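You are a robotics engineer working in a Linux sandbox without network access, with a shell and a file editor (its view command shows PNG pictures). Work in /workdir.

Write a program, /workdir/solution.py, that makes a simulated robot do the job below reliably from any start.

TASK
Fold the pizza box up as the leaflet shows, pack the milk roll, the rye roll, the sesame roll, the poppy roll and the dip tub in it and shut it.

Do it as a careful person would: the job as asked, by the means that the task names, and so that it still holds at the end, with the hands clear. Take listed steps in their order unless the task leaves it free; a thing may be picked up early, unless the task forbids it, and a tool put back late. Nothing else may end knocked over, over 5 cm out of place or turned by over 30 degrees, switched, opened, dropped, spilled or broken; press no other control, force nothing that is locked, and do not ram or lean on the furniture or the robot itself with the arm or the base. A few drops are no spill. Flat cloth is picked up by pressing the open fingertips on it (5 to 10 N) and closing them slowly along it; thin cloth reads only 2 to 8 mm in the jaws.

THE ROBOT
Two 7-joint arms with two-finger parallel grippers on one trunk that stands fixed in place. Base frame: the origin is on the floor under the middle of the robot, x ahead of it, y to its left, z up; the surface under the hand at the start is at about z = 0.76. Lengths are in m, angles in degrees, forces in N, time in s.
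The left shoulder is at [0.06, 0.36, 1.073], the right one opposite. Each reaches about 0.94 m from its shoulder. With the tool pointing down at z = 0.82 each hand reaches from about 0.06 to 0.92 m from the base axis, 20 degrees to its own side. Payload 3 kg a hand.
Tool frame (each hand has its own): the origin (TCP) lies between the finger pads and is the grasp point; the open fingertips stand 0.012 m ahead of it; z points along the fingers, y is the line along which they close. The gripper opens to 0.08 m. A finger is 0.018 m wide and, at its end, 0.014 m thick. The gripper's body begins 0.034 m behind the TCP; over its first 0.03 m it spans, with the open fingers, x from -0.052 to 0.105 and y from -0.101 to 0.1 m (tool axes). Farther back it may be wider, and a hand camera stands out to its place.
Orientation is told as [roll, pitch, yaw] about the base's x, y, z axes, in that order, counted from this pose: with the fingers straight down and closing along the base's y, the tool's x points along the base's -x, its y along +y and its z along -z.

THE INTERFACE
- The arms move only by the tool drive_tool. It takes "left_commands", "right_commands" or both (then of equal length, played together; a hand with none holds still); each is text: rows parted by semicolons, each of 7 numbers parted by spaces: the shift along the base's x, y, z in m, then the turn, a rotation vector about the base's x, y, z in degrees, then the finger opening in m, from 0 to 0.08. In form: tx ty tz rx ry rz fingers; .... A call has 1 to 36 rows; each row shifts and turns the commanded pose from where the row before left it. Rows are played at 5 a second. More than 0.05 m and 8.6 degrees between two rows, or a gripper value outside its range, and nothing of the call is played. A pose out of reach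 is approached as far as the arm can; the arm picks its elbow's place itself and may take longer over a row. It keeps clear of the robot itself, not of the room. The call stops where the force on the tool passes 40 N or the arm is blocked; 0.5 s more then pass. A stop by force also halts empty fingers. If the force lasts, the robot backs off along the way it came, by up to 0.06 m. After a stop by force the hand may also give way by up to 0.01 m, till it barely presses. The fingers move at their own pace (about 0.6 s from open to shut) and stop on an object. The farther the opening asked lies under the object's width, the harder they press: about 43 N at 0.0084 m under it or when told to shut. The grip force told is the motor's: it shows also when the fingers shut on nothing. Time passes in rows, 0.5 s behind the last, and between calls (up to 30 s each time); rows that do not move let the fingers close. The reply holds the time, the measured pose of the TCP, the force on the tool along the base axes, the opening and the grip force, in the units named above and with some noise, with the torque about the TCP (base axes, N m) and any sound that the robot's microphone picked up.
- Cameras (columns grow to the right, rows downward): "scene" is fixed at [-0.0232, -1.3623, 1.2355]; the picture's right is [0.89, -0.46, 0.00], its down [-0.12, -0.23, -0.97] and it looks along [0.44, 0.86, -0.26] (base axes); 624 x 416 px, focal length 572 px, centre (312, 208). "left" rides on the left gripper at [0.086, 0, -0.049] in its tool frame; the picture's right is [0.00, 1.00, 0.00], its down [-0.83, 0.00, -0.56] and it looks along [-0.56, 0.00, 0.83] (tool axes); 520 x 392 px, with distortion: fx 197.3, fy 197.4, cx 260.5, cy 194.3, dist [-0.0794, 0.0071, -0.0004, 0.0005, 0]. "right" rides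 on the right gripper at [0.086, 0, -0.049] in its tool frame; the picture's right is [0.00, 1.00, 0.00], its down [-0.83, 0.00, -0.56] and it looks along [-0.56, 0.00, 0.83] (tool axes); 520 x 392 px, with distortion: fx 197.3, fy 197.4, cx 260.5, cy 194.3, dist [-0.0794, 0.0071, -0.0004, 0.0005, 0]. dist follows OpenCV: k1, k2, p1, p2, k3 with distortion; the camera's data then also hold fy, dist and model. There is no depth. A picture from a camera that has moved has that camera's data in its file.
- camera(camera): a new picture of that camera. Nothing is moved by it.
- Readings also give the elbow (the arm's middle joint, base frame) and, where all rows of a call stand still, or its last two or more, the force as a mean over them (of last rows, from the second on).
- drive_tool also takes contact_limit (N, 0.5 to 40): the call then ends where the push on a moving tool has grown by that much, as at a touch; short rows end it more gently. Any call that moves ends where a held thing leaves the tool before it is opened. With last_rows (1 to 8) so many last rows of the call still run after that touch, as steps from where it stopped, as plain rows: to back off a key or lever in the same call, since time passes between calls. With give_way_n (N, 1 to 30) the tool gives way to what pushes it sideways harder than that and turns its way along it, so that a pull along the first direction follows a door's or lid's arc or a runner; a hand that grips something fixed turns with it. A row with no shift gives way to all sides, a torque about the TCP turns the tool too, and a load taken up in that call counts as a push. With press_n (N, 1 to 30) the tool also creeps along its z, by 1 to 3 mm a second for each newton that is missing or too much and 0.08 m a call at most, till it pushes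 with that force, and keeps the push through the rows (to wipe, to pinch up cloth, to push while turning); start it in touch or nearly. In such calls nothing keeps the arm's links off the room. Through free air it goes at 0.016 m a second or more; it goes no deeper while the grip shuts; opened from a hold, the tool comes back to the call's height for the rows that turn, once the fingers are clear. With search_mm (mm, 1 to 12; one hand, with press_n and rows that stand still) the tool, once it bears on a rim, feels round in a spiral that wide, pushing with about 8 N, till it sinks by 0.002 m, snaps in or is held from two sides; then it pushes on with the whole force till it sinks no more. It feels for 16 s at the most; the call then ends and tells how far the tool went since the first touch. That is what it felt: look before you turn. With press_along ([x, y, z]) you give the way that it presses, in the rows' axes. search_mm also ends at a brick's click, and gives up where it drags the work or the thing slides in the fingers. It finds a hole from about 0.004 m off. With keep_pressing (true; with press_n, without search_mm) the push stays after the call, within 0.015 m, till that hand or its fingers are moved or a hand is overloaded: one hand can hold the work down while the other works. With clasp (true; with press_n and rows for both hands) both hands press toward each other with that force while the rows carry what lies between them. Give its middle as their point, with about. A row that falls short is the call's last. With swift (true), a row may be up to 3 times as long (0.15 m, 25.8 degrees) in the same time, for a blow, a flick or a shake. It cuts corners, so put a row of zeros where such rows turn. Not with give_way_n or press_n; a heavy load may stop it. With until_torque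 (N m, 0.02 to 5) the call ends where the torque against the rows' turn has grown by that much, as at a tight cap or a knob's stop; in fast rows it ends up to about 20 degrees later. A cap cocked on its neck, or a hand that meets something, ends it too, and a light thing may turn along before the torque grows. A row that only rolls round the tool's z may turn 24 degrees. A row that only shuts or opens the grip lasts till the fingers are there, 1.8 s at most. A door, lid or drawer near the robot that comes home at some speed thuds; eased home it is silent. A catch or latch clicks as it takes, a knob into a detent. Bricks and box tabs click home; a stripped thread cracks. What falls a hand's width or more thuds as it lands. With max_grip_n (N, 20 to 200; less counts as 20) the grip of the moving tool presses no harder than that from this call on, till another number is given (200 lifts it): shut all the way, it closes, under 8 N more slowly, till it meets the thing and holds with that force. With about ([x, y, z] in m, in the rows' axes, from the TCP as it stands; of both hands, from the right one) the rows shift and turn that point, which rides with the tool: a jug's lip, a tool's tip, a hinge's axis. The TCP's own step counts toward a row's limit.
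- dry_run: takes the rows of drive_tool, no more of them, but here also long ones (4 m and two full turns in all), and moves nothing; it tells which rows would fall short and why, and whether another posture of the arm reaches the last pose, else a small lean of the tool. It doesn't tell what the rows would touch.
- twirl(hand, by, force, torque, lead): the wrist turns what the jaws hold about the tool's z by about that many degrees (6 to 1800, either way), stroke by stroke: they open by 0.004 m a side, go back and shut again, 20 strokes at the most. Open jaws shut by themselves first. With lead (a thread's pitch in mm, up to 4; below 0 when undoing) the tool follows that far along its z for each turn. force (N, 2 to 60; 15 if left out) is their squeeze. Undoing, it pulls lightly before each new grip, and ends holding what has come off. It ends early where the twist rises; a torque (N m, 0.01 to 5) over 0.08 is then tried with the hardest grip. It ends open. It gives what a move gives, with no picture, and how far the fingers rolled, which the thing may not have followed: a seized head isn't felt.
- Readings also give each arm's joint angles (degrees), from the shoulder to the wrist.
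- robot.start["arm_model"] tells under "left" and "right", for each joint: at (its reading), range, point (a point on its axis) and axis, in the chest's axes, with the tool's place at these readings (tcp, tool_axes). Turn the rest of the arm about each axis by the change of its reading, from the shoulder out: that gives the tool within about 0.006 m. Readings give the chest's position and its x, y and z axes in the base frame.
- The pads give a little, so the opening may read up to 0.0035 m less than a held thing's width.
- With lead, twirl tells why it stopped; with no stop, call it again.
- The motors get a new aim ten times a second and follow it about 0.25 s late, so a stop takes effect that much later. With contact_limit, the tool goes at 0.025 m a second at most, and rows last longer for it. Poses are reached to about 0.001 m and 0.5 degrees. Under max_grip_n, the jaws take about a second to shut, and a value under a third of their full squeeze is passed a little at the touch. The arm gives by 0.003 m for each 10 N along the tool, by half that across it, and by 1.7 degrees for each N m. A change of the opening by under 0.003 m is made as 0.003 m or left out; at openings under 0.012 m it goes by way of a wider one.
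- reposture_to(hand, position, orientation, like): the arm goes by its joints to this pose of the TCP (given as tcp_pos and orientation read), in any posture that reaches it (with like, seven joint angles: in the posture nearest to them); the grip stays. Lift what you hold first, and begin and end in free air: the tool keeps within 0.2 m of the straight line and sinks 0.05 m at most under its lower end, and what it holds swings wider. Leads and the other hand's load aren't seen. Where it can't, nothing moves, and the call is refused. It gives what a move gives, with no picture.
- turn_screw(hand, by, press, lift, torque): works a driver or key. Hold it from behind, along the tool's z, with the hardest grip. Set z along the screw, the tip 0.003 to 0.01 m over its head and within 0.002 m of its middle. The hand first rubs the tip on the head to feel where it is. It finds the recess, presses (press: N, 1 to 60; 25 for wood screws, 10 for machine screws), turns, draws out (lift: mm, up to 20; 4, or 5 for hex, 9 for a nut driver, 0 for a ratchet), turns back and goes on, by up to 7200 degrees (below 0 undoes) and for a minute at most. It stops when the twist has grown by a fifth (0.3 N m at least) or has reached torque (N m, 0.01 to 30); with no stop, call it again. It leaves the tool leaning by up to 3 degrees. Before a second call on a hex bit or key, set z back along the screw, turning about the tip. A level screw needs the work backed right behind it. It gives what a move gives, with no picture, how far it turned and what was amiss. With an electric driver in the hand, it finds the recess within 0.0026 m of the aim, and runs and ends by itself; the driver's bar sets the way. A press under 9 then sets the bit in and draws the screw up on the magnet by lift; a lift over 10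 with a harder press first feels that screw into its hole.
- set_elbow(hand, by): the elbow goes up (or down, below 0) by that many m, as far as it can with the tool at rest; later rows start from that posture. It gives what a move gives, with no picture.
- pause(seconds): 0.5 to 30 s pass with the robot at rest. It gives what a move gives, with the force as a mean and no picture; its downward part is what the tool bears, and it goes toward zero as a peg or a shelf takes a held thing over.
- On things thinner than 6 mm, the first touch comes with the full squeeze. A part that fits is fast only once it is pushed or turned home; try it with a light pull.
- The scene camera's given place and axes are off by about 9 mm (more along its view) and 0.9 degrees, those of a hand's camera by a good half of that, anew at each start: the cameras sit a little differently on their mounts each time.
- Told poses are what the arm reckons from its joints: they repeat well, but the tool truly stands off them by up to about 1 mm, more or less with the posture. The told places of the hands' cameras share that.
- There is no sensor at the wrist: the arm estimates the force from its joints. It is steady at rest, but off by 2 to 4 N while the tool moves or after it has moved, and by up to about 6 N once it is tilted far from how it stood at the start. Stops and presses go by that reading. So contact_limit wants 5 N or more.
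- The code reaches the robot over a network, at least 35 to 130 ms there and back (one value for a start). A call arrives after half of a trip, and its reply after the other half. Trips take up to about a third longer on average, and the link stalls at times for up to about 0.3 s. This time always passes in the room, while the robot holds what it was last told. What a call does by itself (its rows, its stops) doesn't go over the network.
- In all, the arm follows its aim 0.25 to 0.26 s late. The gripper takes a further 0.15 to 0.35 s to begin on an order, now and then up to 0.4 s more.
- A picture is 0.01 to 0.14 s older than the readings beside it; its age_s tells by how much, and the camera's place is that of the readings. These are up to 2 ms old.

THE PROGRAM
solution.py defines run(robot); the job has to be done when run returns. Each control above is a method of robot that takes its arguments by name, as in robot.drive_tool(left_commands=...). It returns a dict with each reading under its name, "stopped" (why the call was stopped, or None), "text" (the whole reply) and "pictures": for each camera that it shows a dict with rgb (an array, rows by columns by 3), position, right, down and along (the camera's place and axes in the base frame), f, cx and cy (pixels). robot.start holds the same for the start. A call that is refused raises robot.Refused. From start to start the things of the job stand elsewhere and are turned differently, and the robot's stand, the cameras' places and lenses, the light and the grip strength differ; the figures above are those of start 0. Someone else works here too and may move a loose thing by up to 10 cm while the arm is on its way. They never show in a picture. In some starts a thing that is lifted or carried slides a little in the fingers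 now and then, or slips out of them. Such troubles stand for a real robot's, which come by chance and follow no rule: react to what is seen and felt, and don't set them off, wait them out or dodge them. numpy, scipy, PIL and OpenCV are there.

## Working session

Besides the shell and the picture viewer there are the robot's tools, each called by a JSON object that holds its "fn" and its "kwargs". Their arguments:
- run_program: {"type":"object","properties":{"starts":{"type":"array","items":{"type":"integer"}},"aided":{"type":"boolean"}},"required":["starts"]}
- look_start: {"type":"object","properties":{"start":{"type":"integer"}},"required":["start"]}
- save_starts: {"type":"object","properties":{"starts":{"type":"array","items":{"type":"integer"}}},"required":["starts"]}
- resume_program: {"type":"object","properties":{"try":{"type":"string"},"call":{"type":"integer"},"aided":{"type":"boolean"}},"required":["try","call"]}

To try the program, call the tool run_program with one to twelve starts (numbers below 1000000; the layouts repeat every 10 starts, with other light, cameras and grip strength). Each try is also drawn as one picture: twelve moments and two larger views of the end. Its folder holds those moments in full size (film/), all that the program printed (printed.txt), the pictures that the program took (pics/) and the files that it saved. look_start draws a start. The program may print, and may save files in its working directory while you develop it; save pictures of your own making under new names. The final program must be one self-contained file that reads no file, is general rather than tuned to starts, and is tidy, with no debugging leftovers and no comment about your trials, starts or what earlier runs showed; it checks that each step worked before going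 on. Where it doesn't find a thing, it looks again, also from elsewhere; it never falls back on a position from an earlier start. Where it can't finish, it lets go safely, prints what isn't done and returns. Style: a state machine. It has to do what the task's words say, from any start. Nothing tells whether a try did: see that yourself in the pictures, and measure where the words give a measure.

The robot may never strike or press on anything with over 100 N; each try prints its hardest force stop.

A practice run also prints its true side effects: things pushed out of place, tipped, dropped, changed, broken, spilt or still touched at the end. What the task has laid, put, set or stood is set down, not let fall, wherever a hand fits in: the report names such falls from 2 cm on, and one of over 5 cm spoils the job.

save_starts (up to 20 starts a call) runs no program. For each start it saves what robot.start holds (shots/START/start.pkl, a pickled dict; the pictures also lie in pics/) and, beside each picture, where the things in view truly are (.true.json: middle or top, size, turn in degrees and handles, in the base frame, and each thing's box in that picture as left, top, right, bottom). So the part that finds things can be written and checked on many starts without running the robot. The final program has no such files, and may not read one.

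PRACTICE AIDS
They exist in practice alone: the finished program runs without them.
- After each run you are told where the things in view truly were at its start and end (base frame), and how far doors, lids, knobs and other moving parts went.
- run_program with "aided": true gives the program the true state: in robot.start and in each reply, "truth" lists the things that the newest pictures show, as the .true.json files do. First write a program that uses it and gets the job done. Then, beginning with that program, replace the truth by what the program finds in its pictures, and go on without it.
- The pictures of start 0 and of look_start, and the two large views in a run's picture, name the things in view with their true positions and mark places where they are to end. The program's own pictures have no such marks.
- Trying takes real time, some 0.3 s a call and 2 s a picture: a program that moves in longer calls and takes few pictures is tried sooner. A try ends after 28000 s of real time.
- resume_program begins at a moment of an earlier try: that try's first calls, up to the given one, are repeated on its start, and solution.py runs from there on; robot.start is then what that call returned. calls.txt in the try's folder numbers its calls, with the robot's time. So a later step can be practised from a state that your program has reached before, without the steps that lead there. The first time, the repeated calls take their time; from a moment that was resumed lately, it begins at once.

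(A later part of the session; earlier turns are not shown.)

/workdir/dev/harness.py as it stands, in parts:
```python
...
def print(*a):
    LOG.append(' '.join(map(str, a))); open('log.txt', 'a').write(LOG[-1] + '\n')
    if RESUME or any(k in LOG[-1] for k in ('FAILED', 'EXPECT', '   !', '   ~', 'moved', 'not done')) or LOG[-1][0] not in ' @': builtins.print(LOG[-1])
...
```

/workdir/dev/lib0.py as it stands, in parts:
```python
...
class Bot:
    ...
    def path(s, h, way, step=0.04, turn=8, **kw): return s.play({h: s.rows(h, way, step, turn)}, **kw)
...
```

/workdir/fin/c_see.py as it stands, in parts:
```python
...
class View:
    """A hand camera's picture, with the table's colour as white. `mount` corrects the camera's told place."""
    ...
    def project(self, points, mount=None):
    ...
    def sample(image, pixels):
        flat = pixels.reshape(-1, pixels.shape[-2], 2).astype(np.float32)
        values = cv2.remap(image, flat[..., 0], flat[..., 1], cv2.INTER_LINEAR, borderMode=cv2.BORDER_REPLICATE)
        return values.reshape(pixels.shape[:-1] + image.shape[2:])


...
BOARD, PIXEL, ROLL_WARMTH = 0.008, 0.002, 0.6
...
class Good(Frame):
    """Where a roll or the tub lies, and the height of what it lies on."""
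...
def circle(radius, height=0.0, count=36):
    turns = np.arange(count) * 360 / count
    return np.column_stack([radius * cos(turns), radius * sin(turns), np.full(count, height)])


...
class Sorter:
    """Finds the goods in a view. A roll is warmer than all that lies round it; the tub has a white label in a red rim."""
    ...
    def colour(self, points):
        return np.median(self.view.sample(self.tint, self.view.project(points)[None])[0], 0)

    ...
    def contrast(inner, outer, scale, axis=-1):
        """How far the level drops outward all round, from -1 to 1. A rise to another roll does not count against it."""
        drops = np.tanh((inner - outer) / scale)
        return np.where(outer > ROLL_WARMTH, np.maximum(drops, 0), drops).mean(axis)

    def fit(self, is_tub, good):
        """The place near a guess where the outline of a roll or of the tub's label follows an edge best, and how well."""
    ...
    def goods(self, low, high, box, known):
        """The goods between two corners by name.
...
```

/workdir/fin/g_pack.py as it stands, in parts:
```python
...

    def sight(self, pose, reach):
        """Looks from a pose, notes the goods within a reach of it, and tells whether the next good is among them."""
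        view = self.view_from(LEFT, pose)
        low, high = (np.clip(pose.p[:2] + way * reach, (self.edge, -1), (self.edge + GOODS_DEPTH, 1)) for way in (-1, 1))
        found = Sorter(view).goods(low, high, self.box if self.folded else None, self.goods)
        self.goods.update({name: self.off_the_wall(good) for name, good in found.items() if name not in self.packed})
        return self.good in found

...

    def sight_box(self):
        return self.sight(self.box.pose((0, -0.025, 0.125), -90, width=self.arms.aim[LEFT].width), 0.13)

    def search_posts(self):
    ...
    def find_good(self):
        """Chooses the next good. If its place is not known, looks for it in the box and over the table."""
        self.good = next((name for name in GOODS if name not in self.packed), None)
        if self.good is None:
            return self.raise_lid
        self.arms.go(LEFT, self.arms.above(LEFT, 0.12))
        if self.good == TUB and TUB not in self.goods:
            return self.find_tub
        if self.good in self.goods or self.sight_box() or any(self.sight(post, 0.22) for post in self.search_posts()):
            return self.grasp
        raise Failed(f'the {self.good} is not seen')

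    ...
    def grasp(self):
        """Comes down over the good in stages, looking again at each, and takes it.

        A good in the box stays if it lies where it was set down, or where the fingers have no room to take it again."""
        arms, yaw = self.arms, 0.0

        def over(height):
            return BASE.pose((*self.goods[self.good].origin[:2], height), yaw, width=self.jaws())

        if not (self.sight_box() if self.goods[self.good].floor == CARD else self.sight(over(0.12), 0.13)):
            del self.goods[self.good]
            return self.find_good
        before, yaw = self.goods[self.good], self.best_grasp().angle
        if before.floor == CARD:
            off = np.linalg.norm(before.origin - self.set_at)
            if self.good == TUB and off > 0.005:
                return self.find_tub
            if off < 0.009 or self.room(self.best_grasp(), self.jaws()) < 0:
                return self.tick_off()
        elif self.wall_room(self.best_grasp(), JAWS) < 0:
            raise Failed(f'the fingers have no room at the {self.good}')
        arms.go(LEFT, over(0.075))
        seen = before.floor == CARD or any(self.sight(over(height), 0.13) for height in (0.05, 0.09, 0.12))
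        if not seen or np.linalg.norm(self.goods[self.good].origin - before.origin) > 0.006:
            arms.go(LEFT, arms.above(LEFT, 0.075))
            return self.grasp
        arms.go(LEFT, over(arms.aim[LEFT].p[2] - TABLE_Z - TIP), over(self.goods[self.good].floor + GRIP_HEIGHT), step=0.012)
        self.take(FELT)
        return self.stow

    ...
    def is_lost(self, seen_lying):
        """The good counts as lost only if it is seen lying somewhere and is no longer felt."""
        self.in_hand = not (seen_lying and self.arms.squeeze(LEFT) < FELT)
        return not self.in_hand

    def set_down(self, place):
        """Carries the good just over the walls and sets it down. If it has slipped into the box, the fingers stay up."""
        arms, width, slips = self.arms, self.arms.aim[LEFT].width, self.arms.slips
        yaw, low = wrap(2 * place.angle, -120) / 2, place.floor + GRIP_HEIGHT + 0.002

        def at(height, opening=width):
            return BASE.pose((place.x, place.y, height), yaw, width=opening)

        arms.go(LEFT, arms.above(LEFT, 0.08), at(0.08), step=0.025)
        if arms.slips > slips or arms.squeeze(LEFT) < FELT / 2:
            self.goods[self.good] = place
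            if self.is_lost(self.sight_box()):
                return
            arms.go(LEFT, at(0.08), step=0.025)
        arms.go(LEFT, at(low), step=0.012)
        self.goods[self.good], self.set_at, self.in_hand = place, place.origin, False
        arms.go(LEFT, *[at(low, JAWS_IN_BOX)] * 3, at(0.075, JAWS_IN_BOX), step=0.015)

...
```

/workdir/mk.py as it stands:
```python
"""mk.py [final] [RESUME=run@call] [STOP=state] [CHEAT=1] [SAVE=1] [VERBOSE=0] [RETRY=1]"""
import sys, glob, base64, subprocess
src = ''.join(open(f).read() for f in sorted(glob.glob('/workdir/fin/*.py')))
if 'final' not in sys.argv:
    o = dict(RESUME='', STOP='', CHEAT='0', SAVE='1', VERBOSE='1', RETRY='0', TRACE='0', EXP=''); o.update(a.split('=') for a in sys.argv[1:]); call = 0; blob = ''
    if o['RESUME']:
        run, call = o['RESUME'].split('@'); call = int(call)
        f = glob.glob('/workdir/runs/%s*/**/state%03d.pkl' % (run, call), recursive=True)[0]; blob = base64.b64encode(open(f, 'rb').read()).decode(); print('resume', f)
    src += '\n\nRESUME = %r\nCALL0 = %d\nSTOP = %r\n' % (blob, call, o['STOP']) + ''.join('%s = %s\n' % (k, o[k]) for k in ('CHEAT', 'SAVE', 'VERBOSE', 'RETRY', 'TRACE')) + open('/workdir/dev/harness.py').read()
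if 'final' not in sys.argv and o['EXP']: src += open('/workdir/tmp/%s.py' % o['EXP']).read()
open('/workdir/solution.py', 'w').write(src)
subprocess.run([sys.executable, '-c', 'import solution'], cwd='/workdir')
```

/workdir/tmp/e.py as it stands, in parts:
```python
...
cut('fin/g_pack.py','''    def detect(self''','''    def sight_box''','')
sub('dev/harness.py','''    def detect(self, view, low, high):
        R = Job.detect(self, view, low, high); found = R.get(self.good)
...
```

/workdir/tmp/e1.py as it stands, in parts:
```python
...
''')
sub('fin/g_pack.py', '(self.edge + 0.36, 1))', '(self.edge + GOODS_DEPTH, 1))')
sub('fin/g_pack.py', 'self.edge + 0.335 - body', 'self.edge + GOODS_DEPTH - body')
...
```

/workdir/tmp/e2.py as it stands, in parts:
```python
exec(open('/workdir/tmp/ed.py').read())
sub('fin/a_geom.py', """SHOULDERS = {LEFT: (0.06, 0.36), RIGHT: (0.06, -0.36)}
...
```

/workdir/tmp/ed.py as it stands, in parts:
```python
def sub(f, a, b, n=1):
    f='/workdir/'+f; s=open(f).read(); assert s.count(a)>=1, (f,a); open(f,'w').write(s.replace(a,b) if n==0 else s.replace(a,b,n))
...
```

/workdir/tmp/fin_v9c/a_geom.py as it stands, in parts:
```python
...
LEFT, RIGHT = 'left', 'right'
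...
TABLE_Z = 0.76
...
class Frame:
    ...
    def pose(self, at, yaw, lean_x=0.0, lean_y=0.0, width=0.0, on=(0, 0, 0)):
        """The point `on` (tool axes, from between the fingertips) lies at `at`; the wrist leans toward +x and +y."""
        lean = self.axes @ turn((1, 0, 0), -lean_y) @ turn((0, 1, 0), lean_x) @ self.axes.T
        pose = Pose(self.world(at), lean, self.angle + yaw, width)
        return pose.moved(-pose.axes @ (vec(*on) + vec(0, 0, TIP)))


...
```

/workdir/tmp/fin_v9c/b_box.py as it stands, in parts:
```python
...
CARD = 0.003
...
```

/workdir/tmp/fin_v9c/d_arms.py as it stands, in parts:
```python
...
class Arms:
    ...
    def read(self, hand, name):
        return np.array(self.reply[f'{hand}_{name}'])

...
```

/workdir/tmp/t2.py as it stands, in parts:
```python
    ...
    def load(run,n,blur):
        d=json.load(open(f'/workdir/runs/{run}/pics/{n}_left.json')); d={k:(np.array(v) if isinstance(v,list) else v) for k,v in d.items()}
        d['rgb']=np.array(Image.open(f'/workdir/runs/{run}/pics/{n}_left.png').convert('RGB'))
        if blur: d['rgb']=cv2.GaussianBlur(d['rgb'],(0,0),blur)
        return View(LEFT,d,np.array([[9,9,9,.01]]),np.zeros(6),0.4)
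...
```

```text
truly, at the end (base frame, m): pizza box wall top middle [0.616, -0.009, 0.815], turned to 88.6 degrees (shut 90.0, open 0.0); pizza box lid middle [0.615, -0.11, 0.814], turned to 92.7 degrees (shut 90.0, open 0.0); pizza box lid flap middle [0.616, -0.017, 0.791], turned to 87.0 degrees (shut 90.0, open 0.0); pizza box inner wall middle [0.616, -0.013, 0.789], turned to 90.6 degrees (shut 90.0, open 0.0); pizza box front wall middle [0.616, -0.006, 0.788], turned to 89.5 degrees (shut 90.0, open 0.0); pizza box right lid wing middle [0.529, -0.106, 0.793], turned to 91.4 degrees (shut 90.0, open 0.0); pizza box right side middle [0.524, -0.102, 0.788], turned to 89.8 degrees (shut 90.0, open 0.0); pizza box left side middle [0.707, -0.103, 0.788], turned to 90.0 degrees (shut 90.0, open 0.0); pizza box back wall middle [0.615, -0.2, 0.788], turned to 87.6 degrees (shut 90.0, open 0.0); bread board middle [0.627, 0.136, 0.764], turned -87.0 degrees; pizza box leaflet middle [0.93, 0.21, 0.893], turned -75.0 degrees
truly, parts that move: pizza box right side turns from 90 (shut) to 0 (open) degrees: 0 at the start, 0 to 155.2 on the way, 89.8 at the end; pizza box right back ear turns from 90 (shut) to 0 (open) degrees: 0 at the start, -59.4 to 161.8 on the way, 89.5 at the end; pizza box right front ear turns from 90 (shut) to 0 (open) degrees: -0 at the start, -52.4 to 161.1 on the way, 89.6 at the end; pizza box back wall turns from 90 (shut) to 0 (open) degrees: -0 at the start, -0.1 to 90.5 on the way, 87.6 at the end; pizza box right lid wing turns from 90 (shut) to 0 (open) degrees: 0 at the start, 0 to 172 on the way, 91.4 at the end; pizza box front wall turns from 90 (shut) to 0 (open) degrees: -0 at the start, -0.5 to 90.5 on the way, 89.5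 at the end; pizza box wall top turns from 90 (shut) to 0 (open) degrees: -0 at the start, -0.1 to 97.4 on the way, 88.6 at the end; pizza box lid turns from 90 (shut) to 0 (open) degrees: 0 at the start, -1.8 to 92.7 on the way, 92.7 at the end
   ! injected 311 milk roll [-42. 102.] False
   moved milk roll [ 41. 169.] -0.007 hand z 0.125
   ! injected 380 rye roll [ 2. 82.] False
   ! stayed behind 387 rye roll
   ! injected 488 poppy roll [ 6. 16.] False
   ! stayed behind 495 poppy roll
   ! end 566 5 milk [-56 -32  17]/165 rye  [ 28 -56  16]/170 sesa [57 28 16]/0 popp [ 2 -1 16]/0 dip  [-26  50  16]/0

start 3046: the program ran to its end; ended at 1145 s after 644 calls; force stops 0; side effects: none; picture: runs/156_start3046/film.png
truly, at the start (base frame, m): pizza box middle [0.552, -0.187, 0.761], turned 150.0 degrees; milk roll middle [0.435, 0.242, 0.782], turned -88.0 degrees; pizza box inside top [0.551, -0.189, 0.763], turned 150.0 degrees; rye roll middle [0.439, 0.158, 0.781], turned -63.0 degrees; sesame roll middle [0.521, 0.246, 0.781], turned -38.0 degrees; poppy roll middle [0.525, 0.162, 0.781], turned -13.0 degrees; dip tub middle [0.625, 0.14, 0.773], turned -90.0 degrees; pizza box leaflet middle [0.78, 0.26, 0.893], turned -75.0 degrees; bread board middle [0.48, 0.202, 0.764], turned -88.0 degrees; pizza box left side middle [0.655, -0.246, 0.761], turned to 0.0 degrees (shut 90.0, open 0.0); pizza box left front ear middle [0.715, -0.139, 0.761], turned to -0.0 degrees (shut 90.0, open 0.0); pizza box left back ear middle [0.595, -0.352, 0.761], turned to 0.0 degrees (shut 90.0, open 0.0); pizza box front wall middle [0.613, -0.08, 0.761], turned to -0.0 degrees (shut 90.0, open 0.0); pizza box wall top middle [0.628, -0.054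, 0.761], turned to -0.0 degrees (shut 90.0, open 0.0); pizza box back wall middle [0.491, -0.295, 0.761], turned to -0.0 degrees (shut 90.0, open 0.0); pizza box inner wall middle [0.642, -0.028, 0.761], turned to -0.0 degrees (shut 90.0, open 0.0)
truly, at the end (base frame, m): pizza box wall top middle [0.508, -0.008, 0.815], turned to 89.0 degrees (shut 90.0, open 0.0); pizza box lid middle [0.507, -0.108, 0.811], turned to 94.3 degrees (shut 90.0, open 0.0); pizza box inner wall middle [0.508, -0.011, 0.789], turned to 90.3 degrees (shut 90.0, open 0.0); pizza box lid flap middle [0.508, -0.016, 0.786], turned to 85.4 degrees (shut 90.0, open 0.0); pizza box front wall middle [0.509, -0.004, 0.788], turned to 89.5 degrees (shut 90.0, open 0.0); pizza box right lid wing middle [0.421, -0.105, 0.79], turned to 91.9 degrees (shut 90.0, open 0.0); pizza box right side middle [0.416, -0.1, 0.788], turned to 89.6 degrees (shut 90.0, open 0.0); pizza box left side middle [0.599, -0.102, 0.788], turned to 89.9 degrees (shut 90.0, open 0.0); pizza box back wall middle [0.507, -0.199, 0.788], turned to 87.7 degrees (shut 90.0, open 0.0); bread board middle [0.48, 0.202, 0.764], turned -88.0 degrees; pizza box leaflet middle [0.78, 0.26, 0.893], turned -75.0 degrees
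truly, parts that move: pizza box left side turns from 90 (shut) to 0 (open) degrees: 0 at the start, -0.1 to 156.7 on the way, 89.9 at the end; pizza box left front ear turns from 90 (shut) to 0 (open) degrees: -0 at the start, -64.4 to 163.2 on the way, 89.6 at the end; pizza box left back ear turns from 90 (shut) to 0 (open) degrees: 0 at the start, -55.2 to 161.1 on the way, 89.5 at the end; pizza box front wall turns from 90 (shut) to 0 (open) degrees: -0 at the start, -0.4 to 90.5 on the way, 89.5 at the end; pizza box wall top turns from 90 (shut) to 0 (open) degrees: -0 at the start, -0 to 97.7 on the way, 89 at the end; pizza box back wall turns from 90 (shut) to 0 (open) degrees: -0 at the start, -0.1 to 90.5 on the way, 87.7 at the end; pizza box inner wall turns from 90 (shut) to 0 (open) degrees: -0 at the start, -0 to 109.6 on the way, 90.3 at the end; pizza box right front ear turns from 90 (shut) to 0 (open) degrees: -0 at the start, -52.7 to 162.3 on the way, 89.6 at the end
   ! 210 lock_tabs stopped in row 2 (left hand): the held thing left the tool; the commanded pose is now the 
   ! injected 348 milk roll [-58.  94.] False
   ! stayed behind 355 milk roll
   ! injected 408 rye roll [-17. 101.] False
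   moved rye roll [-56. 216.] -0.007 hand z 0.125
   ! injected 496 sesame roll [ 46. 101.] False
   moved sesame roll [ -6. 136.] -0.006 hand z 0.125
   ! end 615 5 milk [-54 -31  16]/170 rye  [ 27 -55  16]/170 sesa [52 26 16]/170 popp [ 0 -3 16]/0 dip  [-26  49  16]/0

start 3047: the program ran to its end; ended at 1065 s after 576 calls; force stops 0; side effects: knot roll was dropped, not set down; picture: runs/156_start3047/film.png
truly, at the start (base frame, m): pizza box middle [0.586, -0.151, 0.761], turned -171.0 degrees; milk roll middle [0.487, 0.222, 0.782], turned -90.0 degrees; pizza box inside top [0.587, -0.153, 0.763], turned -171.0 degrees; rye roll middle [0.487, 0.138, 0.781], turned -65.0 degrees; sesame roll middle [0.573, 0.222, 0.781], turned -40.0 degrees; poppy roll middle [0.573, 0.138, 0.781], turned -15.0 degrees; dip tub middle [0.667, 0.129, 0.773], turned -85.0 degrees; pizza box back wall middle [0.606, -0.273, 0.761], turned to -0.0 degrees (shut 90.0, open 0.0); pizza box left back ear middle [0.723, -0.253, 0.761], turned to 0.0 degrees (shut 90.0, open 0.0); pizza box left side middle [0.703, -0.132, 0.761], turned to 0.0 degrees (shut 90.0, open 0.0); pizza box lid middle [0.626, -0.389, 0.761], turned to 0.0 degrees (shut 90.0, open 0.0); pizza box left lid wing middle [0.733, -0.375, 0.761], turned to 0.0 degrees (shut 90.0, open 0.0); pizza box right back ear middle [0.49, -0.291, 0.761], turned to 0.0 degrees (shut 90.0, open 0.0); bread board middle [0.53, 0.18, 0.764], turned -90.0 degrees; pizza box right side middle [0.47, -0.17, 0.761], turned to 0.0 degrees (shut 90.0, open 0.0); pizza box front wall middle [0.566, -0.029, 0.761], turned to -0.0 degrees (shut 90.0, open 0.0)
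truly, at the end (base frame, m): pizza box wall top middle [0.515, -0.008, 0.815], turned to 88.5 degrees (shut 90.0, open 0.0); pizza box lid middle [0.515, -0.109, 0.814], turned to 92.7 degrees (shut 90.0, open 0.0); pizza box lid flap middle [0.515, -0.017, 0.791], turned to 87.1 degrees (shut 90.0, open 0.0); pizza box inner wall middle [0.515, -0.012, 0.789], turned to 90.7 degrees (shut 90.0, open 0.0); pizza box front wall middle [0.515, -0.005, 0.788], turned to 89.5 degrees (shut 90.0, open 0.0); pizza box right lid wing middle [0.429, -0.106, 0.793], turned to 92.0 degrees (shut 90.0, open 0.0); pizza box right side middle [0.423, -0.102, 0.788], turned to 89.9 degrees (shut 90.0, open 0.0); pizza box left lid wing middle [0.601, -0.106, 0.793], turned to 91.6 degrees (shut 90.0, open 0.0); pizza box left side middle [0.606, -0.102, 0.788], turned to 90.1 degrees (shut 90.0, open 0.0); pizza box back wall middle [0.515, -0.2, 0.788], turned to 87.6 degrees (shut 90.0, open 0.0); bread board middle [0.535, 0.181, 0.764], turned -88.0 degrees
truly, parts that move: pizza box back wall turns from 90 (shut) to 0 (open) degrees: -0 at the start, -0.1 to 90.5 on the way, 87.6 at the end; pizza box left back ear turns from 90 (shut) to 0 (open) degrees: 0 at the start, -54.9 to 162.9 on the way, 89.5 at the end; pizza box left side turns from 90 (shut) to 0 (open) degrees: 0 at the start, -0.1 to 156.4 on the way, 90.1 at the end; pizza box lid turns from 90 (shut) to 0 (open) degrees: 0 at the start, -1.9 to 92.7 on the way, 92.7 at the end; pizza box left lid wing turns from 90 (shut) to 0 (open) degrees: 0 at the start, -0.2 to 172 on the way, 91.6 at the end; pizza box right back ear turns from 90 (shut) to 0 (open) degrees: 0 at the start, -60.2 to 162.3 on the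 way, 89.5 at the end; pizza box right side turns from 90 (shut) to 0 (open) degrees: 0 at the start, 0 to 155.4 on the way, 89.9 at the end; pizza box front wall turns from 90 (shut) to 0 (open) degrees: -0 at the start, -0.6 to 90.5 on the way, 89.5 at the end
   ! injected 323 milk roll [-42.  96.] False
   moved milk roll [ 20. 220.] -0.005 hand z 0.125
   ! 353 stow stopped in row 1 (left hand): the held thing left the tool; the commanded pose is now the 
   ! injected 390 rye roll [ 7. 95.] False
   moved rye roll [-109.  260.] -0.006 hand z 0.125
   ! injected 505 poppy roll [25. 86.] False
   ! stayed behind 512 poppy roll
   ! end 547 5 milk [-55 -32  17]/0 rye  [ 27 -55  16]/170 sesa [57 24 16]/0 popp [12 54 15]/170 dip  [ 2 -2 16]/0

start 3048: the program ran to its end; ended at 1083 s after 615 calls; force stops 0; side effects: none; picture: runs/156_start3048/film.png
truly, at the start (base frame, m): pizza box middle [0.614, -0.149, 0.761], turned -175.0 degrees; milk roll middle [0.479, 0.215, 0.782], turned -83.0 degrees; pizza box inside top [0.614, -0.15, 0.763], turned -175.0 degrees; rye roll middle [0.49, 0.132, 0.781], turned -58.0 degrees; sesame roll middle [0.564, 0.226, 0.781], turned -33.0 degrees; poppy roll middle [0.575, 0.143, 0.781], turned -8.0 degrees; dip tub middle [0.668, 0.147, 0.773], turned -91.0 degrees; pizza box right side middle [0.496, -0.158, 0.761], turned to 0.0 degrees (shut 90.0, open 0.0); pizza box right front ear middle [0.486, -0.036, 0.761], turned to -0.0 degrees (shut 90.0, open 0.0); pizza box front wall middle [0.603, -0.026, 0.761], turned to -0.0 degrees (shut 90.0, open 0.0); pizza box right back ear middle [0.506, -0.28, 0.761], turned to 0.0 degrees (shut 90.0, open 0.0); pizza box back wall middle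 [0.624, -0.271, 0.761], turned to -0.0 degrees (shut 90.0, open 0.0); pizza box wall top middle [0.601, 0.004, 0.761], turned to -0.0 degrees (shut 90.0, open 0.0); bread board middle [0.527, 0.179, 0.764], turned -83.0 degrees; pizza box inner wall middle [0.599, 0.033, 0.761], turned to -0.0 degrees (shut 90.0, open 0.0); pizza box left side middle [0.731, -0.139, 0.761], turned to 0.0 degrees (shut 90.0, open 0.0)
truly, at the end (base frame, m): pizza box middle [0.517, -0.104, 0.761], turned -180.0 degrees; pizza box wall top middle [0.517, -0.01, 0.815], turned to 88.9 degrees (shut 90.0, open 0.0); pizza box lid middle [0.517, -0.111, 0.813], turned to 93.0 degrees (shut 90.0, open 0.0); pizza box lid flap middle [0.517, -0.018, 0.79], turned to 86.7 degrees (shut 90.0, open 0.0); pizza box inner wall middle [0.517, -0.014, 0.789], turned to 90.4 degrees (shut 90.0, open 0.0); pizza box front wall middle [0.517, -0.007, 0.788], turned to 89.5 degrees (shut 90.0, open 0.0); pizza box right lid wing middle [0.431, -0.108, 0.792], turned to 91.8 degrees (shut 90.0, open 0.0); pizza box left lid wing middle [0.604, -0.107, 0.792], turned to 91.8 degrees (shut 90.0, open 0.0); pizza box right side middle [0.426, -0.104, 0.788], turned to 89.8 degrees (shut 90.0, open 0.0); pizza box left side middle [0.609, -0.103, 0.788], turned to 90.0 degrees (shut 90.0, open 0.0); pizza box back wall middle [0.518, -0.201, 0.788], turned to 87.7 degrees (shut 90.0, open 0.0); bread board middle [0.527, 0.179, 0.764], turned -83.0 degrees
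truly, parts that move: pizza box right side turns from 90 (shut) to 0 (open) degrees: 0 at the start, 0 to 155.5 on the way, 89.8 at the end; pizza box right front ear turns from 90 (shut) to 0 (open) degrees: -0 at the start, -53 to 162.6 on the way, 89.6 at the end; pizza box front wall turns from 90 (shut) to 0 (open) degrees: -0 at the start, -0.2 to 90.5 on the way, 89.5 at the end; pizza box right back ear turns from 90 (shut) to 0 (open) degrees: 0 at the start, -60.5 to 161.7 on the way, 89.5 at the end; pizza box back wall turns from 90 (shut) to 0 (open) degrees: -0 at the start, -2 to 90.5 on the way, 87.7 at the end; pizza box wall top turns from 90 (shut) to 0 (open) degrees: -0 at the start, -0 to 97.1 on the way, 88.9 at the end; pizza box inner wall turns from 90 (shut) to 0 (open) degrees: -0 at the start, -0 to 104.8 on the way, 90.4 at the end; pizza box left side turns from 90 (shut) to 0 (open) degrees: 0 at the start, -0.1 to 156.4 on the way, 90 at the end
   ! injected 309 milk roll [-46.  87.] False
   ! stayed behind 316 milk roll
   ! injected 376 rye roll [ 4. 85.] False
   ! stayed behind 383 rye roll
   ! injected 506 poppy roll [ 5. 19.] True
   ! stayed behind 508 poppy roll
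   ! end 586 5 milk [-55 -31  16]/170 rye  [ 27 -57  16]/170 sesa [55 27 16]/0 popp [ 2 -2 16]/0 dip  [-28  50  16]/0

start 3049: the program ran to its end; ended at 982 s after 563 calls; force stops 0; side effects: knot roll was dropped, not set down; picture: runs/156_start3049/film.png
truly, at the start (base frame, m): pizza box middle [0.676, -0.15, 0.761], turned -165.0 degrees; milk roll middle [0.584, 0.204, 0.782], turned -92.0 degrees; pizza box inside top [0.676, -0.152, 0.763], turned -165.0 degrees; rye roll middle [0.581, 0.12, 0.781], turned -67.0 degrees; sesame roll middle [0.67, 0.201, 0.781], turned -42.0 degrees; poppy roll middle [0.667, 0.117, 0.781], turned -17.0 degrees; dip tub middle [0.766, 0.132, 0.773], turned -91.0 degrees; bread board middle [0.626, 0.161, 0.764], turned -92.0 degrees; pizza box right side middle [0.562, -0.182, 0.761], turned to 0.0 degrees (shut 90.0, open 0.0); pizza box right back ear middle [0.595, -0.3, 0.761], turned to 0.0 degrees (shut 90.0, open 0.0); pizza box inner wall middle [0.627, 0.026, 0.761], turned to -0.0 degrees (shut 90.0, open 0.0); pizza box wall top middle [0.635, -0.002, 0.761], turned to -0.0 degrees (shut 90.0, open 0.0); pizza box back wall middle [0.709, -0.269, 0.761], turned to -0.0 degrees (shut 90.0, open 0.0); pizza box right front ear middle [0.529, -0.063, 0.761], turned to -0.0 degrees (shut 90.0, open 0.0); pizza box front wall middle [0.643, -0.031, 0.761], turned to -0.0 degrees (shut 90.0, open 0.0); pizza box right lid wing middle [0.637, -0.415, 0.761], turned to 0.0 degrees (shut 90.0, open 0.0)
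truly, at the end (base frame, m): pizza box wall top middle [0.616, -0.012, 0.815], turned to 88.8 degrees (shut 90.0, open 0.0); pizza box lid middle [0.617, -0.113, 0.813], turned to 93.1 degrees (shut 90.0, open 0.0); pizza box lid flap middle [0.616, -0.02, 0.79], turned to 86.7 degrees (shut 90.0, open 0.0); pizza box inner wall middle [0.616, -0.016, 0.789], turned to 90.4 degrees (shut 90.0, open 0.0); pizza box front wall middle [0.616, -0.009, 0.788], turned to 89.5 degrees (shut 90.0, open 0.0); pizza box right lid wing middle [0.53, -0.11, 0.792], turned to 91.5 degrees (shut 90.0, open 0.0); pizza box right side middle [0.525, -0.106, 0.788], turned to 89.9 degrees (shut 90.0, open 0.0); pizza box left side middle [0.708, -0.105, 0.788], turned to 90.1 degrees (shut 90.0, open 0.0); pizza box back wall middle [0.617, -0.203, 0.788], turned to 87.7 degrees (shut 90.0, open 0.0); bread board middle [0.626, 0.161, 0.764], turned -92.0 degrees
truly, parts that move: pizza box right side turns from 90 (shut) to 0 (open) degrees: 0 at the start, 0 to 155.5 on the way, 89.9 at the end; pizza box right back ear turns from 90 (shut) to 0 (open) degrees: 0 at the start, -60.4 to 161.8 on the way, 89.5 at the end; pizza box inner wall turns from 90 (shut) to 0 (open) degrees: -0 at the start, -0 to 109 on the way, 90.4 at the end; pizza box wall top turns from 90 (shut) to 0 (open) degrees: -0 at the start, -0 to 97.1 on the way, 88.8 at the end; pizza box back wall turns from 90 (shut) to 0 (open) degrees: -0 at the start, -1.4 to 90.5 on the way, 87.7 at the end; pizza box right front ear turns from 90 (shut) to 0 (open) degrees: -0 at the start, -52.9 to 162.1 on the way, 89.6 at the end; pizza box front wall turns from 90 (shut) to 0 (open) degrees: -0 at the start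, -0.6 to 90.5 on the way, 89.5 at the end; pizza box right lid wing turns from 90 (shut) to 0 (open) degrees: 0 at the start, 0 to 172 on the way, 91.5 at the end
   ! injected 327 milk roll [-52.  -9.] True
   ! stayed behind 329 milk roll
   ! injected 389 rye roll [-1. 88.] True
   ! stayed behind 391 rye roll
   ! injected 451 sesame roll [55. 89.] False
   ! stayed behind 458 sesame roll
   ! end 534 5 milk [-55 -30  17]/0 rye  [ 28 -57  16]/170 sesa [55 43 16]/166 popp [ 0 -1 16]/0 dip  [-25  52  16]/0
```

```bash
cd /workdir; for s in 3043 3044; do echo == $s; sed -n '/injected/,$p' runs/156_start$s/log.txt | cut -c1-150 | head -48; done; echo == 3040;  sed -n '/injected 505/,$p' runs/156_start3040/log.txt | cut -c1-150 | head -40
```

```text
== 3043
   ! injected 317 milk roll [-47.  99.] False
   feel 47.3 47.5/0.0 47.5/0.1 47.5/0.0 47.5/0.1 47.5/0.1 47.5/0.0 = 0.05
@327 grasp
   moved milk roll [ 11. 154.] -0.008 hand z 0.125
   see 329 milk roll None 
@329 find_good
   see 332 milk roll None 
   see 334 milk roll [-2.  5.] yaw -45 floor 0.008/-0.008 
@334 grasp
   see 336 milk roll [ 0. -3.] yaw -41 floor 0.008/-0.008 
   see 339 milk roll None 
   see 341 milk roll None 
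   see 343 milk roll None 
@344 grasp
   see 346 milk roll None 
@346 find_good
   see 349 milk roll None 
   see 351 milk roll [-2.  6.] yaw -45 floor 0.008/-0.008 
@351 grasp
   see 353 milk roll [-1.  9.] yaw -31 floor 0.008/-0.008 
   see 356 milk roll None 
   see 358 milk roll None 
   see 360 milk roll None 
@361 grasp
   see 363 milk roll None 
@363 find_good
   see 366 milk roll None 
   see 368 milk roll [-2.  6.] yaw -45 floor 0.008/-0.008 
@368 grasp
   see 370 milk roll None 
@370 find_good
   see 373 milk roll None 
   see 375 milk roll [-2.  5.] yaw -45 floor 0.008/-0.008 
@375 grasp
   see 377 milk roll None 
@377 find_good
   see 380 milk roll None 
   see 382 milk roll [-2.  5.] yaw -45 floor 0.008/-0.008 
@382 grasp
   see 384 milk roll None 
@384 find_good
   see 387 milk roll None 
   see 389 milk roll [-2.  5.] yaw 41 floor 0.008/-0.008 
@389 grasp
   see 391 milk roll None 
@391 find_good
   see 394 milk roll None 
   see 396 milk roll [-2.  5.] yaw -45 floor 0.008/-0.008 
== 3044
   ! injected 323 milk roll [-40. 104.] False
   feel 47.3 47.3/0.1 47.3/0.1 47.3/0.1 47.3/0.1 47.3/0.1 47.3/0.0 = 0.08
@333 grasp
   moved milk roll [ 30. 155.] -0.008 hand z 0.125
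   see 335 milk roll None 
@335 find_good
   see 338 milk roll None 
   see 340 milk roll [ 0. -0.] yaw 19 floor 0.008/-0.008 
@340 grasp
   see 342 milk roll [-2.  3.] yaw -8 floor 0.008/-0.008 
   see 345 milk roll None 
   see 347 milk roll None 
   see 349 milk roll None 
@350 grasp
   see 352 milk roll [-3.  3.] yaw -11 floor 0.008/-0.008 
   see 355 milk roll None 
   see 357 milk roll None 
   see 359 milk roll None 
@360 grasp
   see 362 milk roll [-3.  2.] yaw -11 floor 0.008/-0.008 
   see 365 milk roll None 
   see 367 milk roll None 
   see 369 milk roll None 
@370 grasp
   see 372 milk roll [-3.  2.] yaw -11 floor 0.008/-0.008 
   see 375 milk roll None 
   see 377 milk roll None 
   see 379 milk roll None 
@380 grasp
   see 382 milk roll [-3.  3.] yaw -8 floor 0.008/-0.008 
   see 385 milk roll None 
   see 387 milk roll None 
   see 389 milk roll None 
@390 grasp
   see 392 milk roll [-3.  3.] yaw -11 floor 0.008/-0.008 
   see 395 milk roll None 
   see 397 milk roll None 
   see 399 milk roll None 
@400 grasp
   see 402 milk roll [-2.  2.] yaw -11 floor 0.008/-0.008 
   see 405 milk roll None 
   see 407 milk roll None 
   see 409 milk roll None 
@410 grasp
   see 412 milk roll [-3.  2.] yaw -8 floor 0.008/-0.008 
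   see 415 milk roll None 
   see 417 milk roll None 
   see 419 milk roll None 
== 3040
   ! injected 505 poppy roll [30. 93.] True
@510 grasp
   moved poppy roll [ 42. 135.] -0.011 hand z 0.125
   see 512 poppy roll None 
@512 find_good
   see 515 poppy roll None 
   see 517 poppy roll [-1.  5.] yaw 7 floor 0.008/-0.011 
@517 grasp
   see 519 poppy roll [-2.  1.] yaw 2 floor 0.008/-0.011 
   see 522 poppy roll None 
   see 524 poppy roll None 
   see 526 poppy roll None 
@527 grasp
   see 529 poppy roll [-2.  1.] yaw 2 floor 0.008/-0.011 
   see 532 poppy roll None 
   see 534 poppy roll None 
   see 536 poppy roll None 
@537 grasp
   see 539 poppy roll [-2.  3.] yaw 18 floor 0.008/-0.011 
   see 542 poppy roll None 
   see 544 poppy roll None 
   see 546 poppy roll None 
@547 grasp
   see 549 poppy roll [-2.  1.] yaw 2 floor 0.008/-0.011 
   see 552 poppy roll None 
   see 554 poppy roll None 
   see 556 poppy roll [0. 8.] yaw 18 floor 0.008/-0.011 
@557 grasp
   see 559 poppy roll [-2.  1.] yaw 2 floor 0.008/-0.011 
   see 562 poppy roll None 
   see 564 poppy roll None 
   see 566 poppy roll None 
@567 grasp
   see 569 poppy roll [-2.  1.] yaw 2 floor 0.008/-0.011 
   see 572 poppy roll None 
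   see 574 poppy roll None 
   see 576 poppy roll None 
@577 grasp
   see 579 poppy roll [-2.  1.] yaw -1 floor 0.008/-0.011 
   see 582 poppy roll None 
```

```bash
cd /workdir; cat > tmp/t6.py <<'E'
import sys, pickle, numpy as np, cv2
sys.path.insert(0,'/workdir')
exec(''.join(open(f).read() for f in sorted(__import__('glob').glob('/workdir/fin/*.py'))))
from PIL import Image
ims=[]
for a in sys.argv[1:]:
    d,n=a.split(':')
    G=pickle.load(open(f'runs/{d}/goods{int(n):03d}.pkl','rb'))
    v=View(*G['view'],G['edge']); im=G['view'][1]['rgb'].copy(); so=Sorter(v); t=G['true'].get(G['good'])
    if t:
        c=np.array(t['centre']); x,y=v.project(c[None])[0]; cv2.circle(im,(int(x),int(y)),3,(0,0,255),-1)
        g,q=so.fit(False,Good(*c[:2],0,BOARD)); 
        pts=np.array([[c[0],c[1],TABLE_Z+0.024]])
        inner=v.sample(so.warm,v.project(pts+circle(0.018,count=18))[None])[0]; outer=v.sample(so.warm,v.project(pts+circle(0.036,count=18))[None])[0]
        print(a,np.round(G['hand'][0],3),round(G['hand'][1]),'q %.2f'%q,'off',np.round(1000*(g.origin-c)[:2]),'merit %.2f'%so.contrast(np.percentile(inner,25),outer,0.1),'in',np.round(np.percentile(inner,25),2),'out',np.round(outer,1), 'col', np.round(so.colour(c+circle(0.01,0.008)),2))
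    ims.append(im)
while len(ims)%3: ims.append(ims[0]*0)
Image.fromarray(np.vstack([np.hstack(ims[i:i+3]) for i in range(0,len(ims),3)])).save('tmp/v.png')
E
python tmp/t6.py 156_start3043:336 156_start3043:339 156_start3043:346 156_start3044:345 156_start3040:522 156_start3042:373; grep -n "^ROLLS\|^ROLL_WARMTH\|^BOARD\|^PIXEL" fin/*.py; sed -n '/injected 363/,$p' runs/156_start3042/log.txt | cut -c1-150 | head -14
```

```text
156_start3043:336 [0.465 0.016 0.892] 0 q 0.60 off [ 1. -3.] merit 0.77 in 0.52 out [-0.  -0.   0.4  1.4  1.   0.4  0.4 -0.1 -0.1 -0.1 -0.2  0.4  0.5  0.5
  0.5  0.5  0.4 -0. ] col [ 0.7   0.22 -0.51]
156_start3043:339 [0.467 0.008 0.822] -90 q 0.45 off [ 1. -6.] merit 0.71 in 0.52 out [-0.  -0.  -0.1  0.9  0.4  0.4 -0.  -0.  -0.  -0.1  0.5  0.4  0.4  0.5
  0.5  0.5  0.5  0.5] col [ 0.52  0.12 -0.05]
156_start3043:346 [0.467 0.008 0.892] 0 q 0.53 off [-4.  4.] merit 0.77 in 0.52 out [-0.  -0.   0.4  1.3  1.   0.3  0.4 -0.1 -0.1 -0.1 -0.2  0.2  0.4  0.5
  0.5  0.5  0.3 -0. ] col [ 0.69  0.22 -0.51]
156_start3044:345 [ 0.483 -0.06   0.822] -72 q 0.49 off [ 2. -2.] merit 0.70 in 0.5 out [-0.   0.  -0.   0.4  0.4  0.3  0.4 -0.1 -0.  -0.1  0.4  0.5  0.5  0.5
  0.5  0.5  0.4  0.4] col [ 0.53  0.13 -0.07]
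156_start3040:522 [ 0.553 -0.009  0.822] -87 q 0.43 off [-2. -3.] merit 0.93 in 0.61 out [-0.  -0.  -0.   0.4  0.5  0.5  0.4  0.3 -0.  -0.   0.4  0.5  0.4  0.5
  0.5  0.5  0.5  0.4] col [ 0.79  0.22 -0.21]
fin/c_see.py:254:ROLLS = {'milk roll': (0.66, 0.17, -0.1), 'rye roll': (0.95, 0.4, -0.7),
fin/c_see.py:257:BOARD, PIXEL, ROLL_WARMTH = 0.008, 0.002, 0.6
   ! injected 363 rye roll [-59.  89.] False
   feel 48.9 49.2/0.1 49.2/0.0 49.2/0.0 49.2/0.0 49.2/0.0 49.2/0.0 = 0.00
@373 grasp
   moved rye roll [-9. 90.] 0.023 hand z 0.125
   see 375 rye roll None lies [-92. 116.] tilt 169
@375 find_good
   see 378 rye roll None lies [-92. 116.] tilt 169
   see 380 rye roll [  7. -27.] yaw -15 floor 0.003/0.023 lies [-92. 116.] tilt 169
@380 grasp
   moved rye roll [-7. 27.] 0.023 hand z 0.125
   see 382 rye roll None lies [-92. 116.] tilt 169
@382 find_good
   see 385 rye roll None lies [-92. 116.] tilt 169
   see 387 rye roll [  7. -27.] yaw -15 floor 0.003/0.023 lies [-92. 116.] tilt 169Traceback (most recent call last):
  File "/workdir/tmp/t6.py", line 8, in <module>
    G=pickle.load(open(f'runs/{d}/goods{int(n):03d}.pkl','rb'))
                  ~~~~^^^^^^^^^^^^^^^^^^^^^^^^^^^^^^^^^^^^^^^^
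FileNotFoundError: [Errno 2] No such file or directory: 'runs/156_start3042/goods373.pkl'
```

View /workdir/tmp/v.png

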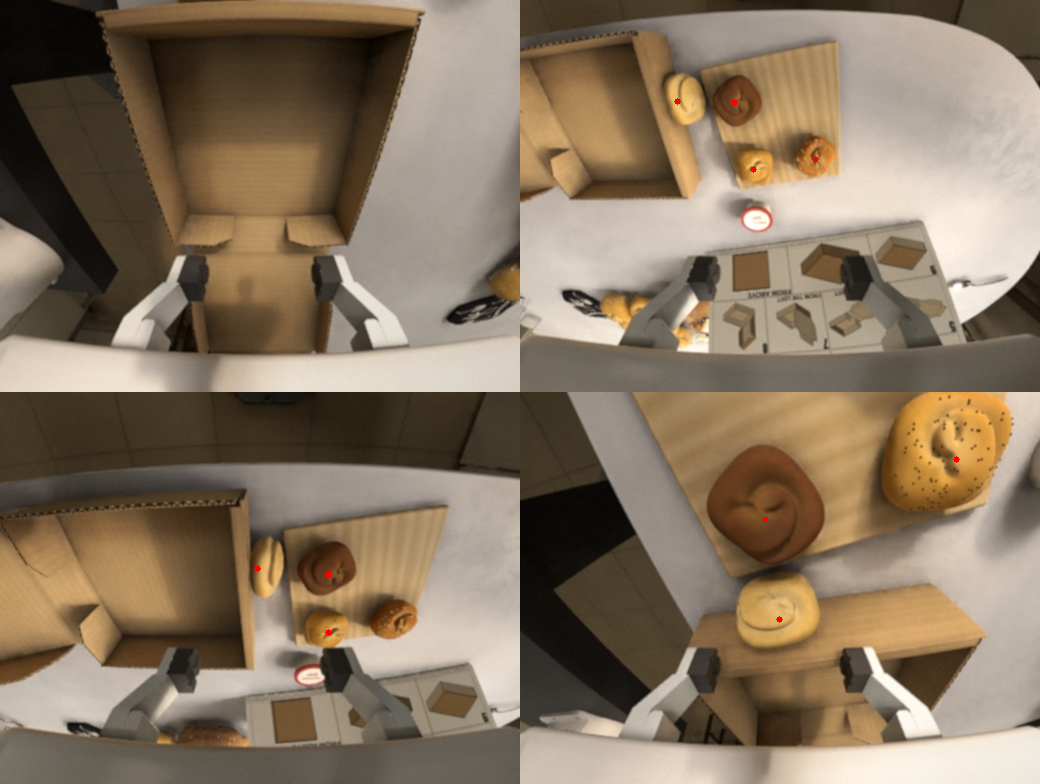

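```bash
cd /workdir; python tmp/t6.py 156_start3043:336 156_start3043:339 156_start3043:346 156_start3044:345 156_start3040:522 156_start3042:375 | tail -2
```

```text
  0.5  0.5  0.5  0.4] col [ 0.79  0.22 -0.21]
156_start3042:375 [ 0.499 -0.131  0.897] -90 q 0.84 off [-9.  1.] merit 0.83 in 0.85 out [0.7 0.5 0.3 0.5 0.4 0.4 0.4 0.7 0.8 0.8 0.8 0.8 0.3 0.4 0.4 0.4 0.5 0.6] col [ 0.97  0.37 -0.34]
```

View /workdir/tmp/v.png

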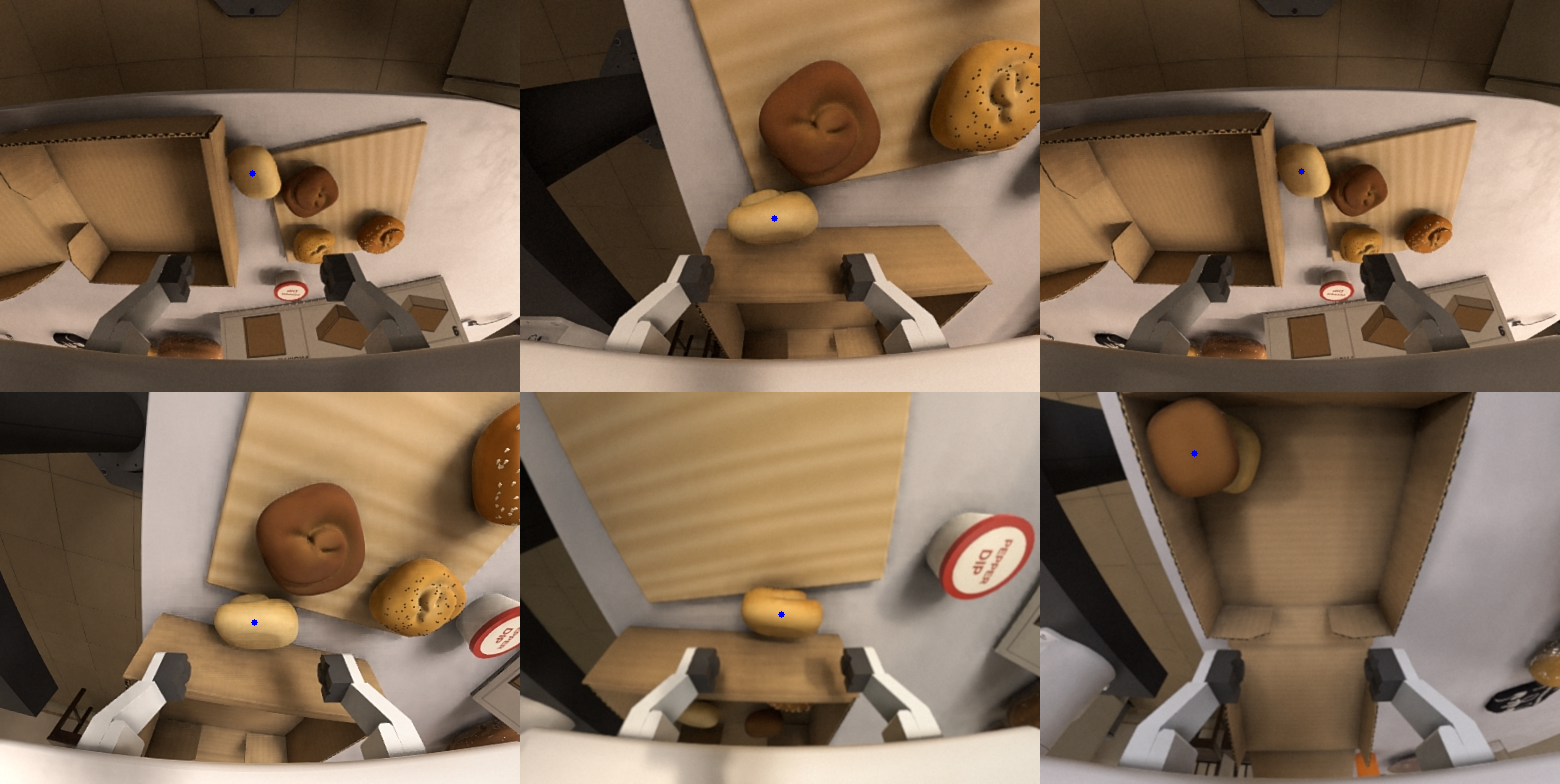

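```bash
cd /workdir; python - <<'E'
exec(open('/workdir/tmp/ed.py').read())
sub('fin/g_pack.py','''    def sight_box(self):
        return self.sight(self.box.pose((0, -0.025, 0.125), -90, width=self.arms.aim[LEFT].width), 0.13)
''','''    def box_post(self):
        return self.box.pose((0, -0.025, 0.125), -90, width=self.arms.aim[LEFT].width)
''')
sub('fin/g_pack.py','''    def sight(self, pose, reach):''','''    def sight(self, pose, reach=0.13):''')
sub('fin/g_pack.py','''self.good in self.goods or self.sight_box() or any(''','''self.good in self.goods or self.sight(self.box_post()) or any(''')
sub('fin/g_pack.py','''self.is_lost(self.sight_box())''','''self.is_lost(self.sight(self.box_post()))''')
sub('fin/g_pack.py','''        if not (self.sight_box() if self.goods[self.good].floor == CARD else self.sight(over(0.12), 0.13)):
''','''        posts = [self.box_post()] if self.goods[self.good].floor == CARD else [over(0.12), over(0.2)]
        overview = next(filter(self.sight, posts), None)
        if not overview:
''')
sub('fin/g_pack.py','''any(self.sight(over(height), 0.13) for height in (0.05, 0.09, 0.12))''','''any(map(self.sight, (over(0.05), over(0.09), over(0.12), overview)))''')
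sub('dev/harness.py','def sight(self, pose, reach):','def sight(self, pose, reach=0.13):')
E
grep -n "sight_box" -r fin dev/*.py; grep -n "def sight\|sight =" dev/dry_stubs.py; sed -n 1,60p dev/dry_stubs.py | grep -n "sight"; grep -n "class Pose" -A6 fin/a_geom.py; grep -n "__len__\|__bool__" fin/*.py
```

```text
53:class Pose:
54-    """A hand: its TCP, its lean from upright, its yaw (not wrapped) and its opening."""
55-
56-    def __init__(self, p, lean, yaw, width):
57-        self.p, self.lean, self.yaw, self.width = vec(*p), lean, yaw, width
58-        self.axes = lean @ turn((0, 0, 1), yaw) @ TOOL_DOWN
59-
```

```bash
cd /workdir; python dev/dry.py 05 2>&1 | tail -8; python mk.py RESUME=156_start3043@334 STOP=raise_lid RETRY=1 VERBOSE=0
```

```text
inner_wall   | gap=-4(hand/hand inner_wall+46)
lock_tabs    | gap=7(hand/hand look+8<lock_tabs+23)
time 806.7000000000265
== layout 5
inner_wall   | gap=-4(hand/hand inner_wall+46)
lock_tabs    | gap=7(hand/hand look+8<lock_tabs+23)
flap         | ml=8(j4 flap+13)
time 808.500000000027
resume /workdir/runs/156_start3043/state334.pkl
```

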